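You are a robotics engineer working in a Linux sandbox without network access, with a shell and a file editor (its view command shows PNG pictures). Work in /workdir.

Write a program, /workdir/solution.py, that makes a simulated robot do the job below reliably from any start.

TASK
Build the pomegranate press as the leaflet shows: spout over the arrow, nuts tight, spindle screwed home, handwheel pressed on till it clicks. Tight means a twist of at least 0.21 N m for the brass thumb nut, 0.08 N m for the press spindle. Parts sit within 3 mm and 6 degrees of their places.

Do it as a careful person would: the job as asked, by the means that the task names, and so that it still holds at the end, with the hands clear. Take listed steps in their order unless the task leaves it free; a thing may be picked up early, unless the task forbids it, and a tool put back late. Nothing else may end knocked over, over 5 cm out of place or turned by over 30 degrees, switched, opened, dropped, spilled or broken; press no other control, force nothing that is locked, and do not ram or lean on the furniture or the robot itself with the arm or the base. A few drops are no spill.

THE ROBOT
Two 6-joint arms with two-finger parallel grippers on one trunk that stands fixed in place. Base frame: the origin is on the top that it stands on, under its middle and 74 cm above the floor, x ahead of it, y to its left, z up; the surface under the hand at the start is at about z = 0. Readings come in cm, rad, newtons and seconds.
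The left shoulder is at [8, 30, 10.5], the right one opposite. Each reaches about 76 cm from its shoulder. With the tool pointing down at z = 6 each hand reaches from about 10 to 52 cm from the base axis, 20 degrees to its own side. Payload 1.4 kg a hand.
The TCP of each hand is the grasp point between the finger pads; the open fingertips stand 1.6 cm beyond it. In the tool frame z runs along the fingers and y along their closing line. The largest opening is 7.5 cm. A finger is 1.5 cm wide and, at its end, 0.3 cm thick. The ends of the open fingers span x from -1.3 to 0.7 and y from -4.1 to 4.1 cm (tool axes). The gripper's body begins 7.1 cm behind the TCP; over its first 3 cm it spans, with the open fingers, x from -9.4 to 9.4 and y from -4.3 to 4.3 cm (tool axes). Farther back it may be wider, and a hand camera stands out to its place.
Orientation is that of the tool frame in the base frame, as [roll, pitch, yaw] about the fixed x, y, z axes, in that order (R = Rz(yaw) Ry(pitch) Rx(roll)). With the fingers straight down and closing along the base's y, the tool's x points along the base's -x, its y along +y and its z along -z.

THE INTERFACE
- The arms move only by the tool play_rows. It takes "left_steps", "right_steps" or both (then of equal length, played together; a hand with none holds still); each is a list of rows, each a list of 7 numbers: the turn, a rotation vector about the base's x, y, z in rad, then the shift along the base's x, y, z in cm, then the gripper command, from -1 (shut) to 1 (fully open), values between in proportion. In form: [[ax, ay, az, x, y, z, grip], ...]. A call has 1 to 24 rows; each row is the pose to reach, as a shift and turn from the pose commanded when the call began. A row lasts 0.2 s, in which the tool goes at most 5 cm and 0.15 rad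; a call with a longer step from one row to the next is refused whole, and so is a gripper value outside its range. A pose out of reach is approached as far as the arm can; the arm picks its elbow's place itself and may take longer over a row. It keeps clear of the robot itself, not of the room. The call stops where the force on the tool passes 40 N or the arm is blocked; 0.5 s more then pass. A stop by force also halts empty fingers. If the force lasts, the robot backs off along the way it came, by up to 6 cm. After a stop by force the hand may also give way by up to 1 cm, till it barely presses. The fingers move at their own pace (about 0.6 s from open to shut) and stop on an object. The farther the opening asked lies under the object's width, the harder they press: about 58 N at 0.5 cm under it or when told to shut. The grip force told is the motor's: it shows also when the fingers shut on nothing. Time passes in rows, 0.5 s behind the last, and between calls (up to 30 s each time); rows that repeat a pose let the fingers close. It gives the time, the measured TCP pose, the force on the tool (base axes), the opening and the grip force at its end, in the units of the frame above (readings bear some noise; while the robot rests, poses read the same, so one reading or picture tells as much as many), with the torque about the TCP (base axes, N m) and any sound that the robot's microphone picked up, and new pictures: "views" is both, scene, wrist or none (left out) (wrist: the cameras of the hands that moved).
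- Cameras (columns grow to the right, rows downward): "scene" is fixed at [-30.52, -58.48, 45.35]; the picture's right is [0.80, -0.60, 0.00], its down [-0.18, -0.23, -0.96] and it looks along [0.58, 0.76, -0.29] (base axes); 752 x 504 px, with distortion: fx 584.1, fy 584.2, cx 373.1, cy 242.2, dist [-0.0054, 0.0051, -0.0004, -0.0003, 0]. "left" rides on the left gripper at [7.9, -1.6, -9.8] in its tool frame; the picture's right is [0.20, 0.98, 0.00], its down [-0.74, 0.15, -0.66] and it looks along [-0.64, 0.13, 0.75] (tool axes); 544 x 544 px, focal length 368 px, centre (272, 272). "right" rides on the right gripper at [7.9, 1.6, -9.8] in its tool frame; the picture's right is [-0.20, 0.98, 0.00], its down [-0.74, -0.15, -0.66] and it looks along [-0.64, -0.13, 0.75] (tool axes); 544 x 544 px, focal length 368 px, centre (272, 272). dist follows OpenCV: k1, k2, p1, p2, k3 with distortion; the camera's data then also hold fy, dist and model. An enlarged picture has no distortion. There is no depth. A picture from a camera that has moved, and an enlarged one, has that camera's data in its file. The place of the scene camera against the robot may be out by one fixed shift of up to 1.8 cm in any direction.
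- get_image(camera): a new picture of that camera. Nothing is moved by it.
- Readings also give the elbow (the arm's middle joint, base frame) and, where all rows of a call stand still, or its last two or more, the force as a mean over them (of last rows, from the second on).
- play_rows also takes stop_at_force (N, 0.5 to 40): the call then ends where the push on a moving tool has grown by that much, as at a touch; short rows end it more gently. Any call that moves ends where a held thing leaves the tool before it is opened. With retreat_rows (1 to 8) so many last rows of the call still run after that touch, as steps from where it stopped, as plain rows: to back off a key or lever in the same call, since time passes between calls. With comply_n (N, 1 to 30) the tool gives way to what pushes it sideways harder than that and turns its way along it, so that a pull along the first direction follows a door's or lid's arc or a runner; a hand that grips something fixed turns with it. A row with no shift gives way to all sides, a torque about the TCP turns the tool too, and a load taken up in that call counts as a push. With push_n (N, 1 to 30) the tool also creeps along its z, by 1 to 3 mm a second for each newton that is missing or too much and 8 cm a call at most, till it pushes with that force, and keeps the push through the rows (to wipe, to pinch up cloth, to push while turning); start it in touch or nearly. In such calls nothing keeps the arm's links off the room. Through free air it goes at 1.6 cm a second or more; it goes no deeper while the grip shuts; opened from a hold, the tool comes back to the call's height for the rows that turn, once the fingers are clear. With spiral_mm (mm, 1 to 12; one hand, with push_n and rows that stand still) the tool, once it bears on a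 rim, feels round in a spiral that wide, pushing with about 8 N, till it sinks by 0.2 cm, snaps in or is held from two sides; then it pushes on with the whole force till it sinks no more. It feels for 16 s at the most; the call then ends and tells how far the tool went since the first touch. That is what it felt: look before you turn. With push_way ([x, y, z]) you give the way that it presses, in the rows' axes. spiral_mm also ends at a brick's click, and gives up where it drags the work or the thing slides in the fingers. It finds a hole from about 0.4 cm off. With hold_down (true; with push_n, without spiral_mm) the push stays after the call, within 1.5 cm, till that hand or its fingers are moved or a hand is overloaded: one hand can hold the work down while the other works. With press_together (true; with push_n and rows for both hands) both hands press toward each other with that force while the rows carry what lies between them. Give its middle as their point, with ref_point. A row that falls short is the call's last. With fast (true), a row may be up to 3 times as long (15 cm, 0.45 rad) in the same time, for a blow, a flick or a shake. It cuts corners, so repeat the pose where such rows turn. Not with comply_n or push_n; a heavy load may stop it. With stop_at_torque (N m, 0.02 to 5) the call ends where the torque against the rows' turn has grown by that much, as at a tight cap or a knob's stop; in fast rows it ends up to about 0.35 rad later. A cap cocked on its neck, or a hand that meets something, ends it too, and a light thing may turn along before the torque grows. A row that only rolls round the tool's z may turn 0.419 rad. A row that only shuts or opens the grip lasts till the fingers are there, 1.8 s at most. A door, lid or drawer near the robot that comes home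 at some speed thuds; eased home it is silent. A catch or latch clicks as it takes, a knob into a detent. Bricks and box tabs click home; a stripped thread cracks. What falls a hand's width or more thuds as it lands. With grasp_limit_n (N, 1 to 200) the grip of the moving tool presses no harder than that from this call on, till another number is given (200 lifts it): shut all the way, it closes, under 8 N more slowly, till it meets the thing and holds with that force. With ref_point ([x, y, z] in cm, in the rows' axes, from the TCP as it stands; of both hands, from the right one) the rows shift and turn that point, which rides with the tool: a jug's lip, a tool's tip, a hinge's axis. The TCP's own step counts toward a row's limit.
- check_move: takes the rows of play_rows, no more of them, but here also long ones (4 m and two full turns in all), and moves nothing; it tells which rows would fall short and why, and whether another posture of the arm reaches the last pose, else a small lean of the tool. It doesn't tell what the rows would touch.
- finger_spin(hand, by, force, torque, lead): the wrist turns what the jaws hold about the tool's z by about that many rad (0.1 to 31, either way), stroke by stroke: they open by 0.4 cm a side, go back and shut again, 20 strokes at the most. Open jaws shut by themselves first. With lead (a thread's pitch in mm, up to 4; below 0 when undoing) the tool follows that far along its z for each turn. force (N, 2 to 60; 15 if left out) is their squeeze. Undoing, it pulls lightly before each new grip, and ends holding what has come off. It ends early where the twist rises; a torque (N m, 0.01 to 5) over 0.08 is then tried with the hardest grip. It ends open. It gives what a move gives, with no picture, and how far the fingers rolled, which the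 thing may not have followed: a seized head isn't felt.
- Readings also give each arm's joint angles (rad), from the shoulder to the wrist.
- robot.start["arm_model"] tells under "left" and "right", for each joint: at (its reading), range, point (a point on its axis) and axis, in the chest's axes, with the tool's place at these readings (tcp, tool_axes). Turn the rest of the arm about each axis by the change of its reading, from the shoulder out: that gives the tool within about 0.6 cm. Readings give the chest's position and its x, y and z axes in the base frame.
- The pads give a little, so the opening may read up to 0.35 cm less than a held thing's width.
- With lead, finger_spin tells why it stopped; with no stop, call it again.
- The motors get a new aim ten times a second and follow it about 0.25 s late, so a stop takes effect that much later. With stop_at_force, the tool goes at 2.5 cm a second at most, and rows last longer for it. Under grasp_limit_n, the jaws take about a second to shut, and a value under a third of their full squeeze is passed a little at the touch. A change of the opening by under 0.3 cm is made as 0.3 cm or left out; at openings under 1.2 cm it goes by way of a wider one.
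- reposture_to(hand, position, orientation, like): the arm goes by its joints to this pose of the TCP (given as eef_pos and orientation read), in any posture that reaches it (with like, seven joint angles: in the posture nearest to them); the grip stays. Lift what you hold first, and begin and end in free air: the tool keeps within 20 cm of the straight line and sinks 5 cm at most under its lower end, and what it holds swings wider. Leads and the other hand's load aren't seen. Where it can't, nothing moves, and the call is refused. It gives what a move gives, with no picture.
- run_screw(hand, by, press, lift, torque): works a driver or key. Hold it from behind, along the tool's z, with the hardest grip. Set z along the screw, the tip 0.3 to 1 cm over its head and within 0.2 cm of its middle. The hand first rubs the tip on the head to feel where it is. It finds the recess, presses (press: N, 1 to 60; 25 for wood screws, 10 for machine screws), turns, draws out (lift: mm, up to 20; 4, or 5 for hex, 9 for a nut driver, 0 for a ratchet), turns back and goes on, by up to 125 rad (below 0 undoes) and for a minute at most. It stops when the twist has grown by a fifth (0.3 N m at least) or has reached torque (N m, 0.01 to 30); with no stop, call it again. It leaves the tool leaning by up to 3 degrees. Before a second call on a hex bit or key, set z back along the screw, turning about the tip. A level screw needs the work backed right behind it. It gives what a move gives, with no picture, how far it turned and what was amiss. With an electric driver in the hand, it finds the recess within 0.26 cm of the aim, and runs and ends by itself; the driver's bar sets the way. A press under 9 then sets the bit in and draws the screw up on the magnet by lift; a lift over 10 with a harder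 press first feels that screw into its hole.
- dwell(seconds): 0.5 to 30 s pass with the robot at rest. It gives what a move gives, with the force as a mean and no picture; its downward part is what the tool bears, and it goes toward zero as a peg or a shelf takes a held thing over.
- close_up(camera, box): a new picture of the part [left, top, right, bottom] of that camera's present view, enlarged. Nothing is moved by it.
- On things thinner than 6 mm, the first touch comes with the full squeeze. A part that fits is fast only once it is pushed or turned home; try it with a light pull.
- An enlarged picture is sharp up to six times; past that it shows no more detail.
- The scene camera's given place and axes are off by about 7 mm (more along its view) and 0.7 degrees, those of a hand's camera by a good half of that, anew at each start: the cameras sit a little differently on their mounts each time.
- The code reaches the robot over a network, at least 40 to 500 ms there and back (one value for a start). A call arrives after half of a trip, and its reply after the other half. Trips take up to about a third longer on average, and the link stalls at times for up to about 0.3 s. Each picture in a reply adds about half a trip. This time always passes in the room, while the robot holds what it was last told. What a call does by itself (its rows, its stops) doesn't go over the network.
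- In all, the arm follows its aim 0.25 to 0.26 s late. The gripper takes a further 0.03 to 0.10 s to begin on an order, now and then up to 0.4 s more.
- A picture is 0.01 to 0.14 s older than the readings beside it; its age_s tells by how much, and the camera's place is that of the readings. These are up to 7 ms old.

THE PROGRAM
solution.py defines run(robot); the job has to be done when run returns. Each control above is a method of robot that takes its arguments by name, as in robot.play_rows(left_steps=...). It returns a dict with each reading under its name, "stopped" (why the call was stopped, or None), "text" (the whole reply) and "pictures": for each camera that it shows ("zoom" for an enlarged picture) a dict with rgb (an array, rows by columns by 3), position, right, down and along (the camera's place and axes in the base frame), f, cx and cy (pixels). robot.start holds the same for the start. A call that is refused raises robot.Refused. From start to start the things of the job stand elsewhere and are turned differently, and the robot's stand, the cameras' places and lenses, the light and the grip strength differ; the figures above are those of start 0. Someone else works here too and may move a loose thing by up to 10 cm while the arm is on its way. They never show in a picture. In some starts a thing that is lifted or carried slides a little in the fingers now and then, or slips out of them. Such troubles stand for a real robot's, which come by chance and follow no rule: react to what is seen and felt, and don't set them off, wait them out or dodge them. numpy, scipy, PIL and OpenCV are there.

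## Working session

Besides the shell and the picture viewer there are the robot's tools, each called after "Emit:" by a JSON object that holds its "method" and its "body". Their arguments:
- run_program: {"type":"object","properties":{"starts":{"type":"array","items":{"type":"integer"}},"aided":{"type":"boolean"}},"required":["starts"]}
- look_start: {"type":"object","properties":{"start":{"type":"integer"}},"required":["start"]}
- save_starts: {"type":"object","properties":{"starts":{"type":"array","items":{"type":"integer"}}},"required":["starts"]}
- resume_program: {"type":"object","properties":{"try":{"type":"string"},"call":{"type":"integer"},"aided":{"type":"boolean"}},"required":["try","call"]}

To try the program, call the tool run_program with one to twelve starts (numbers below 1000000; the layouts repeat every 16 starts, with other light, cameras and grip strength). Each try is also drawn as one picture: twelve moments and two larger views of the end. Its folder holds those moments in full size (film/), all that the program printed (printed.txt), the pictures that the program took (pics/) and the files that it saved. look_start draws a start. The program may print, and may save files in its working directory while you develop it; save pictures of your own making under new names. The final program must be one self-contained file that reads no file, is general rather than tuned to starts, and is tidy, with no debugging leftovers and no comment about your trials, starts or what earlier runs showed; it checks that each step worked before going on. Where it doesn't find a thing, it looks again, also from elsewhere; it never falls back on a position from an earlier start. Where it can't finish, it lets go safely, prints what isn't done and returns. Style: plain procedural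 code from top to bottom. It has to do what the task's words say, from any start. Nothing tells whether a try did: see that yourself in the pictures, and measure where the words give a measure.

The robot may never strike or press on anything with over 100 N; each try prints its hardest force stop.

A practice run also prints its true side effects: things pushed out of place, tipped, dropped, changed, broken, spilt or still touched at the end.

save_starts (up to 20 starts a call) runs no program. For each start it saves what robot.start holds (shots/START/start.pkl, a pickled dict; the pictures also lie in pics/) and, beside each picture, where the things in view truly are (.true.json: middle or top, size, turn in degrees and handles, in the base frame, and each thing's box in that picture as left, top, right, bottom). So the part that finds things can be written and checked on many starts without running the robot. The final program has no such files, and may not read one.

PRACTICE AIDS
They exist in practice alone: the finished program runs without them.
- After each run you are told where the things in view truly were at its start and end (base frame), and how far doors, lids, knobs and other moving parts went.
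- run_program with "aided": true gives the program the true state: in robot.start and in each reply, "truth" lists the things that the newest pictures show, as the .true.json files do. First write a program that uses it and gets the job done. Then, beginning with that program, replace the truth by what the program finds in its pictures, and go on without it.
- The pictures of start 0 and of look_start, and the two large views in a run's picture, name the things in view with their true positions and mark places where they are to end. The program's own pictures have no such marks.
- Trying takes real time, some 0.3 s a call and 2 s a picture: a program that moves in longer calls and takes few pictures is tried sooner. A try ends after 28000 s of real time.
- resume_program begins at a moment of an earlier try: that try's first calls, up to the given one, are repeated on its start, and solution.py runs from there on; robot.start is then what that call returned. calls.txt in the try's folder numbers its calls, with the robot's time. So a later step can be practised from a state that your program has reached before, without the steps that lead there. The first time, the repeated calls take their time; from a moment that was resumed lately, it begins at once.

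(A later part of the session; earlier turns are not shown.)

Emit:
{"method": "run_program", "body": {"starts": [160,161,162,163,164,165]}}

```text
start 160: the program ran to its end; ended at 2847 s after 1268 calls; force stops 0; side effects: none; picture: runs/044_start160/film.png
truly, at the start (base frame, cm): juice pan middle [11.7, 54.2, 1.1], turned -34.0 degrees; basket floor middle [43.6, 48.6, 0.9], turned -101.0 degrees; oak stave middle [23.0, 10.9, 4.3], turned -101.0 degrees; oak stave middle [22.2, 6.4, 4.3], turned -101.0 degrees; oak stave middle [21.3, 2.0, 4.3], turned -101.0 degrees; oak stave middle [20.4, -2.4, 4.3], turned -101.0 degrees; oak stave middle [27.7, 9.9, 4.3], turned -101.0 degrees; oak stave middle [26.9, 5.5, 4.3], turned -101.0 degrees; oak stave middle [26.0, 1.1, 4.3], turned -101.0 degrees; oak stave middle [25.1, -3.3, 4.3], turned -101.0 degrees; basket hoop middle [39.8, 9.2, 0.9], turned -86.0 degrees; pressing plunger middle [38.9, 62.1, 4.2], turned -79.0 degrees; crossbar middle [42.6, 28.2, 0.8], turned -90.0 degrees; washer middle [41.1, -3.0, 2.7], turned -90.0 degrees; washer middle [41.1, -7.0, 2.7], turned -90.0 degrees; brass thumb nut middle [14.5, 3.8, 1.0], turned -57.0 degrees
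truly, at the end (base frame, cm): juice pan middle [28.8, 28.0, 5.1], turned -92.0 degrees; basket floor middle [29.9, 28.0, 5.3], turned -46.0 degrees; oak stave middle [25.5, 28.1, 8.6], turned -91.0 degrees; oak stave middle [26.8, 24.9, 8.5], turned -46.0 degrees; oak stave middle [29.9, 32.4, 8.6], turned -1.0 degrees; basket hoop middle [29.9, 28.0, 11.8], turned 124.0 degrees; pressing plunger middle [29.8, 28.1, 10.4], turned -94.0 degrees; crossbar middle [30.1, 28.1, 16.8], turned 90.0 degrees; washer middle [30.0, 18.7, 17.7], turned -83.0 degrees; brass thumb nut middle [30.0, 37.2, 18.9], turned 144.0 degrees; brass thumb nut middle [30.0, 18.8, 18.9], turned 163.0 degrees; press spindle middle [30.1, 28.1, 18.2], turned 152.0 degrees; handwheel middle [30.1, 28.1, 22.0], turned 52.0 degrees; press frame middle [30.0, 28.0, 9.8], turned -90.0 degrees; carbon brush middle [28.7, -37.9, 2.0], turned -90.0 degrees; carbon brush middle [28.7, -33.1, 2.0], turned -90.0 degrees
The press is built.

start 161: the program ran to its end; ended at 2134 s after 1120 calls; force stops 0; side effects: none; picture: runs/044_start161/film.png
truly, at the start (base frame, cm): juice pan middle [12.2, 46.5, 1.1], turned -4.0 degrees; basket floor middle [44.6, 48.5, 0.9], turned -86.0 degrees; oak stave middle [15.7, 9.0, 4.3], turned -96.0 degrees; oak stave middle [15.3, 4.5, 4.3], turned -96.0 degrees; oak stave middle [14.8, 0.1, 4.3], turned -96.0 degrees; oak stave middle [14.3, -4.4, 4.3], turned -96.0 degrees; oak stave middle [20.5, 8.5, 4.3], turned -96.0 degrees; oak stave middle [20.0, 4.0, 4.3], turned -96.0 degrees; oak stave middle [19.6, -0.4, 4.3], turned -96.0 degrees; oak stave middle [19.1, -4.9, 4.3], turned -96.0 degrees; basket hoop middle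 [44.2, 8.1, 0.9], turned -98.0 degrees; pressing plunger middle [32.2, 58.3, 4.2], turned -77.0 degrees; crossbar middle [44.2, 29.5, 0.8], turned -99.0 degrees; washer middle [36.7, -6.9, 2.7], turned -96.0 degrees; brass thumb nut middle [25.5, -13.0, 1.0], turned -172.0 degrees; press spindle middle [55.7, 0.0, 1.2], turned -114.0 degrees
truly, at the end (base frame, cm): juice pan middle [28.9, 28.0, 5.1], turned -88.0 degrees; basket floor middle [30.1, 28.0, 5.3], turned 137.0 degrees; oak stave middle [25.7, 27.9, 8.6], turned -89.0 degrees; oak stave middle [33.3, 25.0, 8.6], turned 47.0 degrees; oak stave middle [33.1, 31.2, 8.5], turned -43.0 degrees; oak stave middle [30.2, 23.6, 8.6], turned 1.0 degrees; oak stave middle [34.5, 28.1, 8.6], turned -89.0 degrees; oak stave middle [26.9, 31.0, 8.5], turned 47.0 degrees; oak stave middle [30.0, 32.4, 8.5], turned 2.0 degrees; oak stave middle [27.1, 24.8, 8.6], turned -44.0 degrees; basket hoop middle [30.1, 27.9, 11.8], turned 112.0 degrees; pressing plunger middle [30.2, 27.9, 10.4], turned -121.0 degrees; crossbar middle [30.1, 27.9, 16.8], turned 90.0 degrees; washer middle [30.0, 37.1, 17.7], turned -55.0 degrees; washer middle [30.0, 18.8, 17.7], turned -91.0 degrees; brass thumb nut middle [30.0, 37.2, 18.9], turned -150.0 degrees
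The press is built.

start 162: the program ran to its end; ended at 2316 s after 1201 calls; force stops 0; side effects: none; picture: runs/044_start162/film.png
truly, at the start (base frame, cm): juice pan middle [26.1, 33.3, 1.1], turned -59.0 degrees; basket floor middle [44.3, 29.0, 0.9], turned -93.0 degrees; oak stave middle [16.1, -12.5, 4.3], turned -86.0 degrees; oak stave middle [16.5, -17.0, 4.3], turned -86.0 degrees; oak stave middle [16.8, -21.5, 4.3], turned -86.0 degrees; oak stave middle [17.2, -26.0, 4.3], turned -86.0 degrees; oak stave middle [20.9, -12.2, 4.3], turned -86.0 degrees; oak stave middle [21.3, -16.6, 4.3], turned -86.0 degrees; oak stave middle [21.6, -21.1, 4.3], turned -86.0 degrees; oak stave middle [22.0, -25.6, 4.3], turned -86.0 degrees; basket hoop middle [38.3, -12.9, 0.9], turned -93.0 degrees; pressing plunger middle [43.8, 42.3, 4.2], turned -161.0 degrees; crossbar middle [46.6, 10.3, 0.8], turned 93.0 degrees; washer middle [44.0, -24.1, 2.7], turned -83.0 degrees; washer middle [44.5, -28.1, 2.7], turned -83.0 degrees; brass thumb nut middle [47.7, -17.4, 1.0], turned -179.0 degrees
truly, at the end (base frame, cm): juice pan middle [28.8, 8.1, 5.1], turned -90.0 degrees; basket floor middle [29.9, 8.2, 5.3], turned -180.0 degrees; oak stave middle [30.0, 3.7, 8.6], turned 1.0 degrees; oak stave middle [26.8, 11.3, 8.5], turned -135.0 degrees; oak stave middle [25.5, 8.2, 8.5], turned -90.0 degrees; basket hoop middle [29.8, 8.1, 11.8], turned -61.0 degrees; pressing plunger middle [29.8, 8.3, 10.4], turned 123.0 degrees; crossbar middle [30.0, 7.9, 16.8], turned 90.0 degrees; washer middle [30.0, -1.2, 17.7], turned -23.0 degrees; brass thumb nut middle [30.0, -1.2, 18.9], turned -21.0 degrees; brass thumb nut middle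 [30.0, 17.2, 18.9], turned 87.0 degrees; press spindle middle [30.0, 7.9, 18.2], turned -129.0 degrees; handwheel middle [30.0, 7.9, 22.0], turned 115.0 degrees; capacitor middle [28.7, -46.5, 1.6], turned -90.0 degrees; rubber mount middle [22.5, -42.0, 0.7], turned -90.0 degrees; shaft seal middle [28.7, -40.5, 0.5], turned -90.0 degrees
The press is built.

start 163: the program ran to its end; ended at 2355 s after 1105 calls; force stops 0; side effects: none; picture: runs/044_start163/film.png
truly, at the start (base frame, cm): juice pan middle [27.6, 52.3, 1.1], turned -110.0 degrees; basket floor middle [45.0, 48.5, 0.9], turned -90.0 degrees; oak stave middle [17.4, 12.1, 4.3], turned -110.0 degrees; oak stave middle [15.8, 7.9, 4.3], turned -110.0 degrees; oak stave middle [14.3, 3.6, 4.3], turned -110.0 degrees; oak stave middle [12.7, -0.6, 4.3], turned -110.0 degrees; oak stave middle [21.9, 10.4, 4.3], turned -110.0 degrees; oak stave middle [20.3, 6.2, 4.3], turned -110.0 degrees; oak stave middle [18.8, 2.0, 4.3], turned -110.0 degrees; oak stave middle [17.3, -2.2, 4.3], turned -110.0 degrees; basket hoop middle [33.8, 8.0, 0.9], turned -83.0 degrees; pressing plunger middle [45.9, 61.8, 4.2], turned -114.0 degrees; crossbar middle [46.8, 28.4, 0.8], turned -95.0 degrees; washer middle [41.1, -3.0, 2.7], turned -90.0 degrees; washer middle [41.1, -7.0, 2.7], turned -90.0 degrees; brass thumb nut middle [30.8, -12.5, 1.0], turned -115.0 degrees
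truly, at the end (base frame, cm): juice pan middle [28.7, 27.9, 5.1], turned -87.0 degrees; basket floor middle [29.9, 28.0, 5.3], turned 1.0 degrees; oak stave middle [25.6, 28.0, 8.6], turned -89.0 degrees; basket hoop middle [30.0, 28.1, 11.8], turned -37.0 degrees; pressing plunger middle [30.0, 28.0, 10.4], turned -173.0 degrees; crossbar middle [30.1, 28.0, 16.8], turned 90.0 degrees; washer middle [30.0, 18.8, 17.7], turned -84.0 degrees; brass thumb nut middle [30.0, 37.2, 18.9], turned -17.0 degrees; brass thumb nut middle [30.0, 18.8, 18.9], turned 45.0 degrees; press spindle middle [30.1, 28.0, 18.2], turned -158.0 degrees; handwheel middle [30.1, 28.0, 22.0], turned -22.0 degrees; press frame middle [30.0, 28.0, 9.8], turned -90.0 degrees; carbon brush middle [28.7, -37.9, 2.0], turned -90.0 degrees; carbon brush middle [28.7, -33.1, 2.0], turned -90.0 degrees; rubber mount middle [22.5, -37.6, 0.7], turned -90.0 degrees; brush stand middle [28.7, -35.5, 1.0], turned -90.0 degrees
The press is built.

start 164: the program ran to its end; ended at 2330 s after 1213 calls; force stops 0; side effects: none; picture: runs/044_start164/film.png
truly, at the start (base frame, cm): juice pan middle [21.3, 49.5, 1.1], turned -80.0 degrees; basket floor middle [43.8, 47.6, 0.9], turned -102.0 degrees; oak stave middle [20.6, 8.5, 4.3], turned -111.0 degrees; oak stave middle [19.0, 4.3, 4.3], turned -111.0 degrees; oak stave middle [17.4, 0.1, 4.3], turned -111.0 degrees; oak stave middle [15.7, -4.1, 4.3], turned -111.0 degrees; oak stave middle [25.1, 6.8, 4.3], turned -111.0 degrees; oak stave middle [23.5, 2.6, 4.3], turned -111.0 degrees; oak stave middle [21.8, -1.6, 4.3], turned -111.0 degrees; oak stave middle [20.2, -5.8, 4.3], turned -111.0 degrees; basket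 hoop middle [39.3, 9.6, 0.9], turned -90.0 degrees; pressing plunger middle [39.1, 61.3, 4.2], turned -105.0 degrees; crossbar middle [42.3, 27.8, 0.8], turned -85.0 degrees; washer middle [38.5, -3.0, 2.7], turned -79.0 degrees; washer middle [39.3, -6.9, 2.7], turned -79.0 degrees; brass thumb nut middle [59.1, 1.3, 1.0], turned -140.0 degrees
truly, at the end (base frame, cm): juice pan middle [28.8, 27.8, 5.1], turned -87.0 degrees; basket hoop middle [30.1, 27.8, 11.8], turned -77.0 degrees; crossbar middle [30.1, 27.9, 16.8], turned -90.0 degrees; washer middle [30.0, 18.8, 17.7], turned -60.0 degrees; brass thumb nut middle [30.0, 18.8, 18.9], turned 83.0 degrees; press spindle middle [30.1, 27.9, 18.2], turned 104.0 degrees; handwheel middle [30.1, 27.9, 22.0], turned -114.0 degrees; carbon brush middle [28.7, -37.9, 2.0], turned -90.0 degrees; carbon brush middle [28.7, -33.1, 2.0], turned -90.0 degrees; rubber mount middle [22.5, -37.6, 0.7], turned -90.0 degrees; brush stand middle [28.7, -35.5, 1.0], turned -90.0 degrees; rubber mount middle [22.5, -32.4, 0.7], turned -90.0 degrees; press frame middle [30.0, 28.0, 9.8], turned -90.0 degrees; capacitor middle [28.7, -26.5, 1.6], turned -90.0 degrees; blender chassis middle [29.0, -52.0, 6.5], turned -90.0 degrees; rubber mount middle [22.5, -27.2, 0.7], turned -90.0 degrees
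The press is built.

start 165: the program ran to its end; ended at 2298 s after 1171 calls; force stops 0; side effects: none; picture: runs/044_start165/film.png
truly, at the start (base frame, cm): juice pan middle [27.1, 48.7, 1.1], turned -90.0 degrees; basket floor middle [43.5, 48.0, 0.9], turned -87.0 degrees; oak stave middle [14.2, 11.6, 4.3], turned -81.0 degrees; oak stave middle [14.9, 7.1, 4.3], turned -81.0 degrees; oak stave middle [15.6, 2.7, 4.3], turned -81.0 degrees; oak stave middle [16.4, -1.8, 4.3], turned -81.0 degrees; oak stave middle [18.9, 12.3, 4.3], turned -81.0 degrees; oak stave middle [19.6, 7.9, 4.3], turned -81.0 degrees; oak stave middle [20.4, 3.5, 4.3], turned -81.0 degrees; oak stave middle [21.1, -1.0, 4.3], turned -81.0 degrees; basket hoop middle [41.6, 6.4, 0.9], turned -88.0 degrees; pressing plunger middle [41.5, 62.2, 4.2], turned 0.0 degrees; crossbar middle [42.0, 26.9, 0.8], turned -83.0 degrees; washer middle [48.0, -4.3, 2.7], turned -82.0 degrees; washer middle [48.5, -8.3, 2.7], turned -82.0 degrees; brass thumb nut middle [45.9, 22.6, 1.0], turned 169.0 degrees
truly, at the end (base frame, cm): juice pan middle [28.9, 28.1, 5.1], turned -92.0 degrees; basket floor middle [30.1, 27.9, 5.3], turned 136.0 degrees; oak stave middle [30.1, 23.5, 8.6], turned 1.0 degrees; oak stave middle [26.9, 31.0, 8.5], turned 47.0 degrees; oak stave middle [27.0, 24.8, 8.6], turned -44.0 degrees; oak stave middle [25.7, 27.9, 8.6], turned -89.0 degrees; oak stave middle [30.0, 32.4, 8.5], turned 1.0 degrees; basket hoop middle [30.2, 27.9, 11.8], turned -91.0 degrees; pressing plunger middle [30.1, 28.0, 10.4], turned -45.0 degrees; crossbar middle [30.0, 28.0, 16.8], turned -90.0 degrees; washer middle [30.0, 37.2, 17.7], turned -53.0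 degrees; washer middle [30.0, 18.9, 17.7], turned -68.0 degrees; brass thumb nut middle [30.0, 37.2, 18.9], turned 70.0 degrees; brass thumb nut middle [30.0, 18.8, 18.9], turned -14.0 degrees; press spindle middle [30.0, 28.0, 18.2], turned 151.0 degrees; handwheel middle [30.0, 28.0, 22.0], turned 71.0 degrees
The press is built.
```

```bash
cd /workdir; cmp solution.py runs/044_start165/solution.py && cmp solution.py runs/043_start156/solution.py && echo same; python -c "
from PIL import Image
import glob
fs=sorted(glob.glob('runs/04[34]_start*/film.png')); W=Image.new('RGB',(2000,1560))
for i,f in enumerate(fs):
    a=Image.open(f).convert('RGB'); w,h=a.size; a=a.crop((0,h-int(w*0.3125),w,h)).resize((1000,312)); W.paste(a,(i%2*1000,i//2*312))
W.save('tmp/ends.png'); print(len(fs),w,h)"
```

```text
same
10 1280 1000
```

View /workdir/tmp/ends.png

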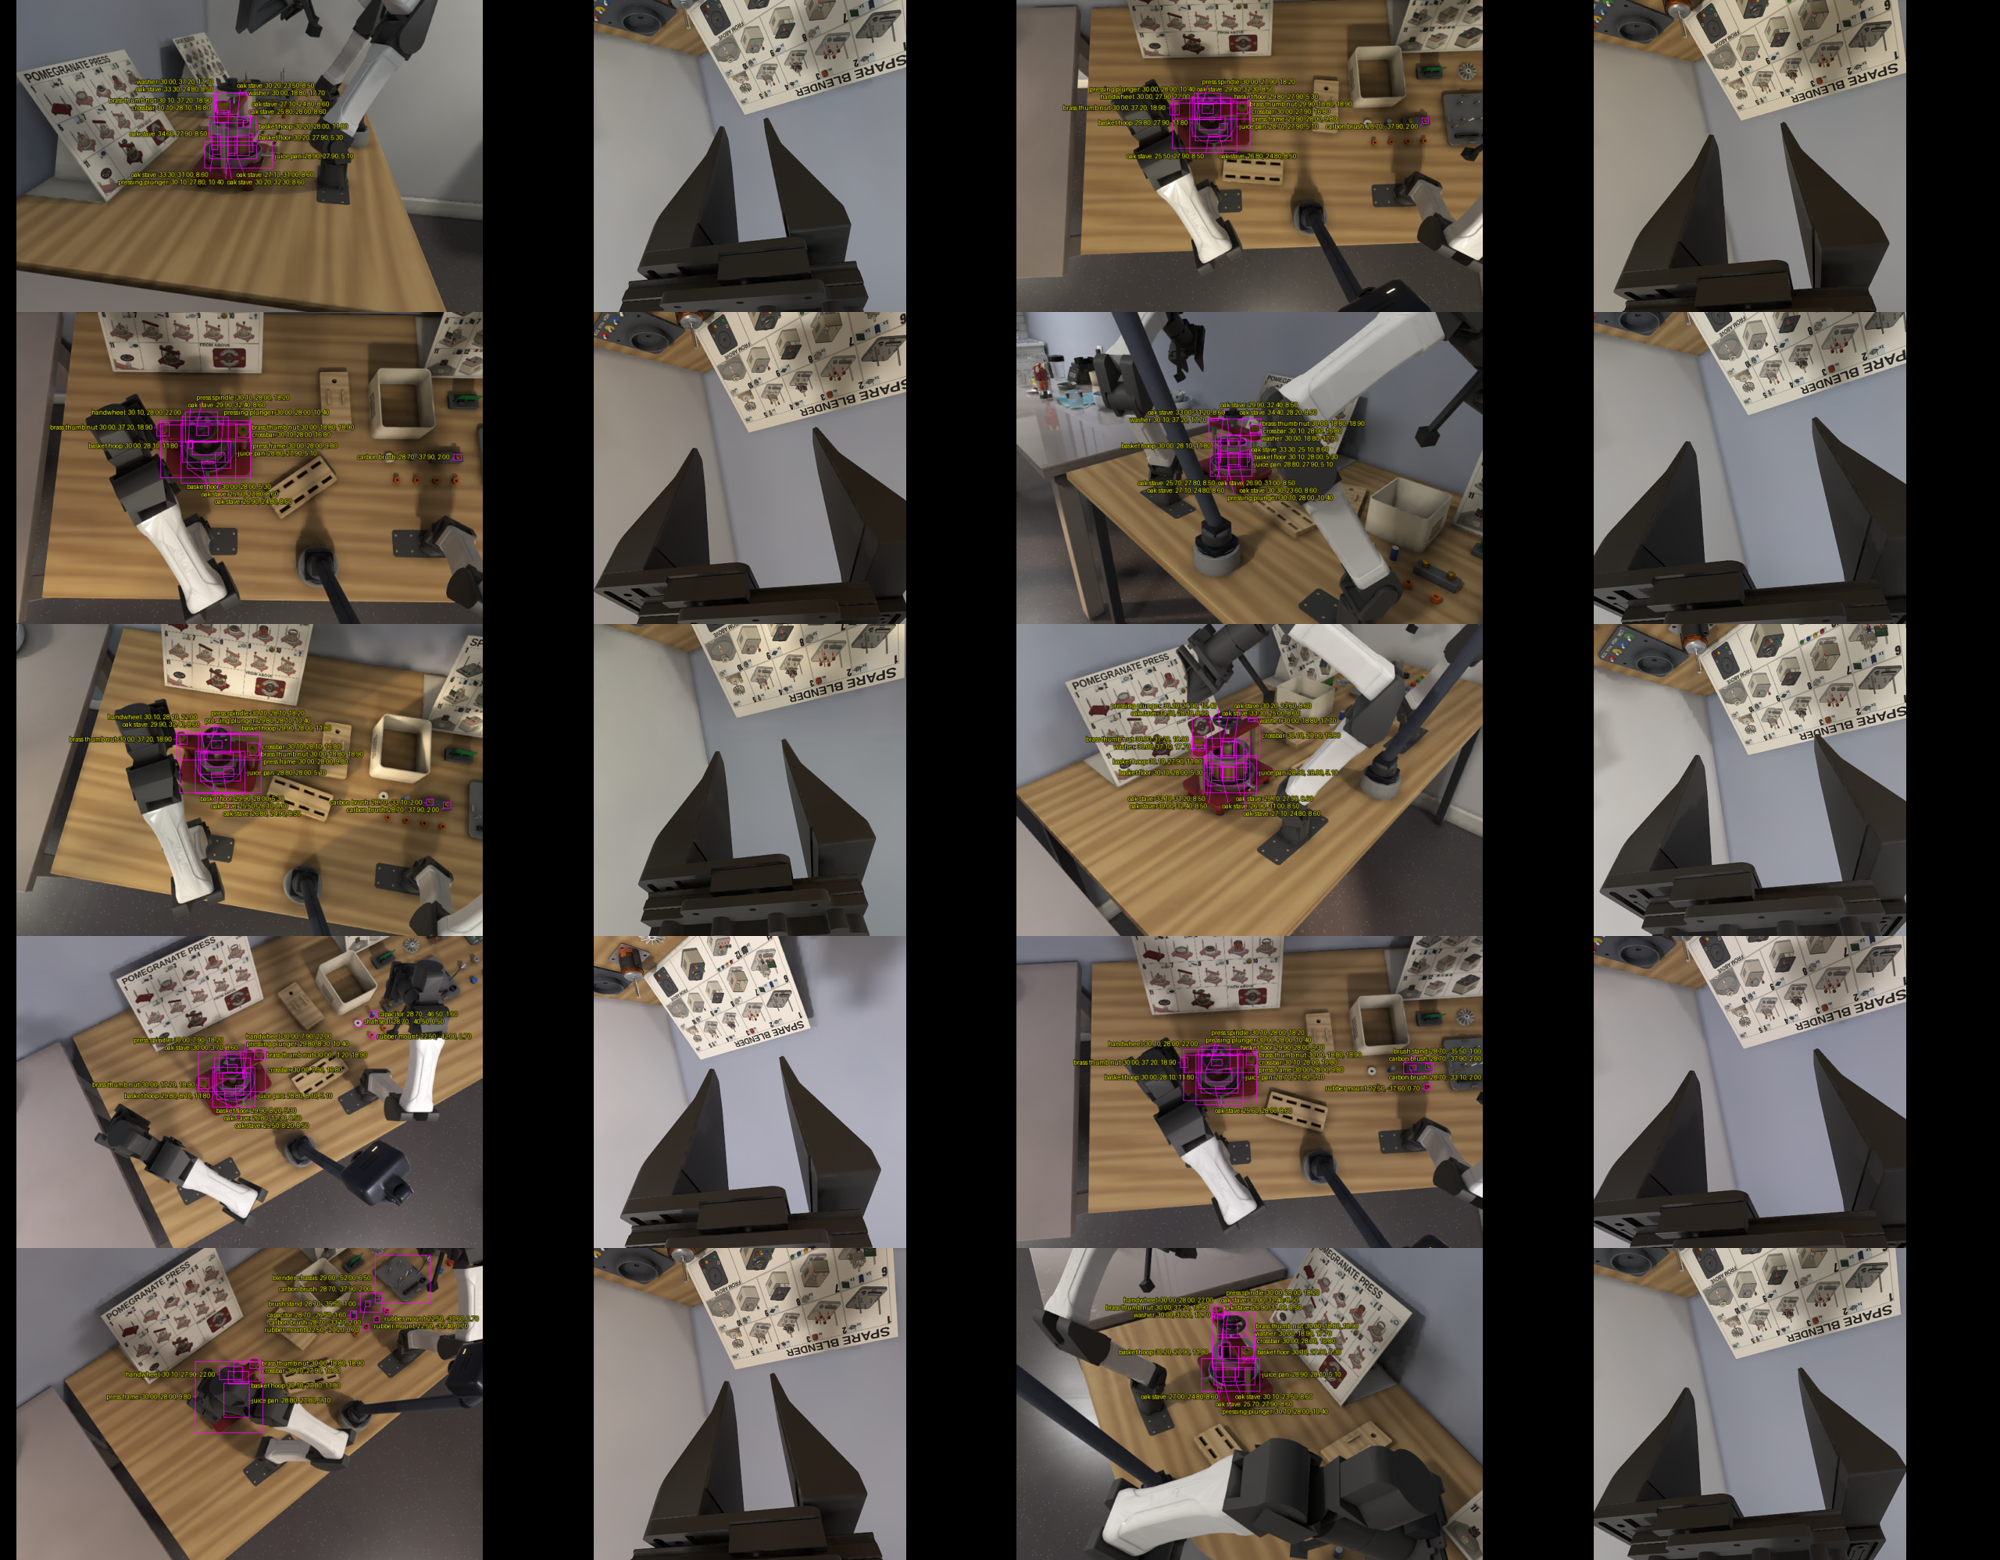

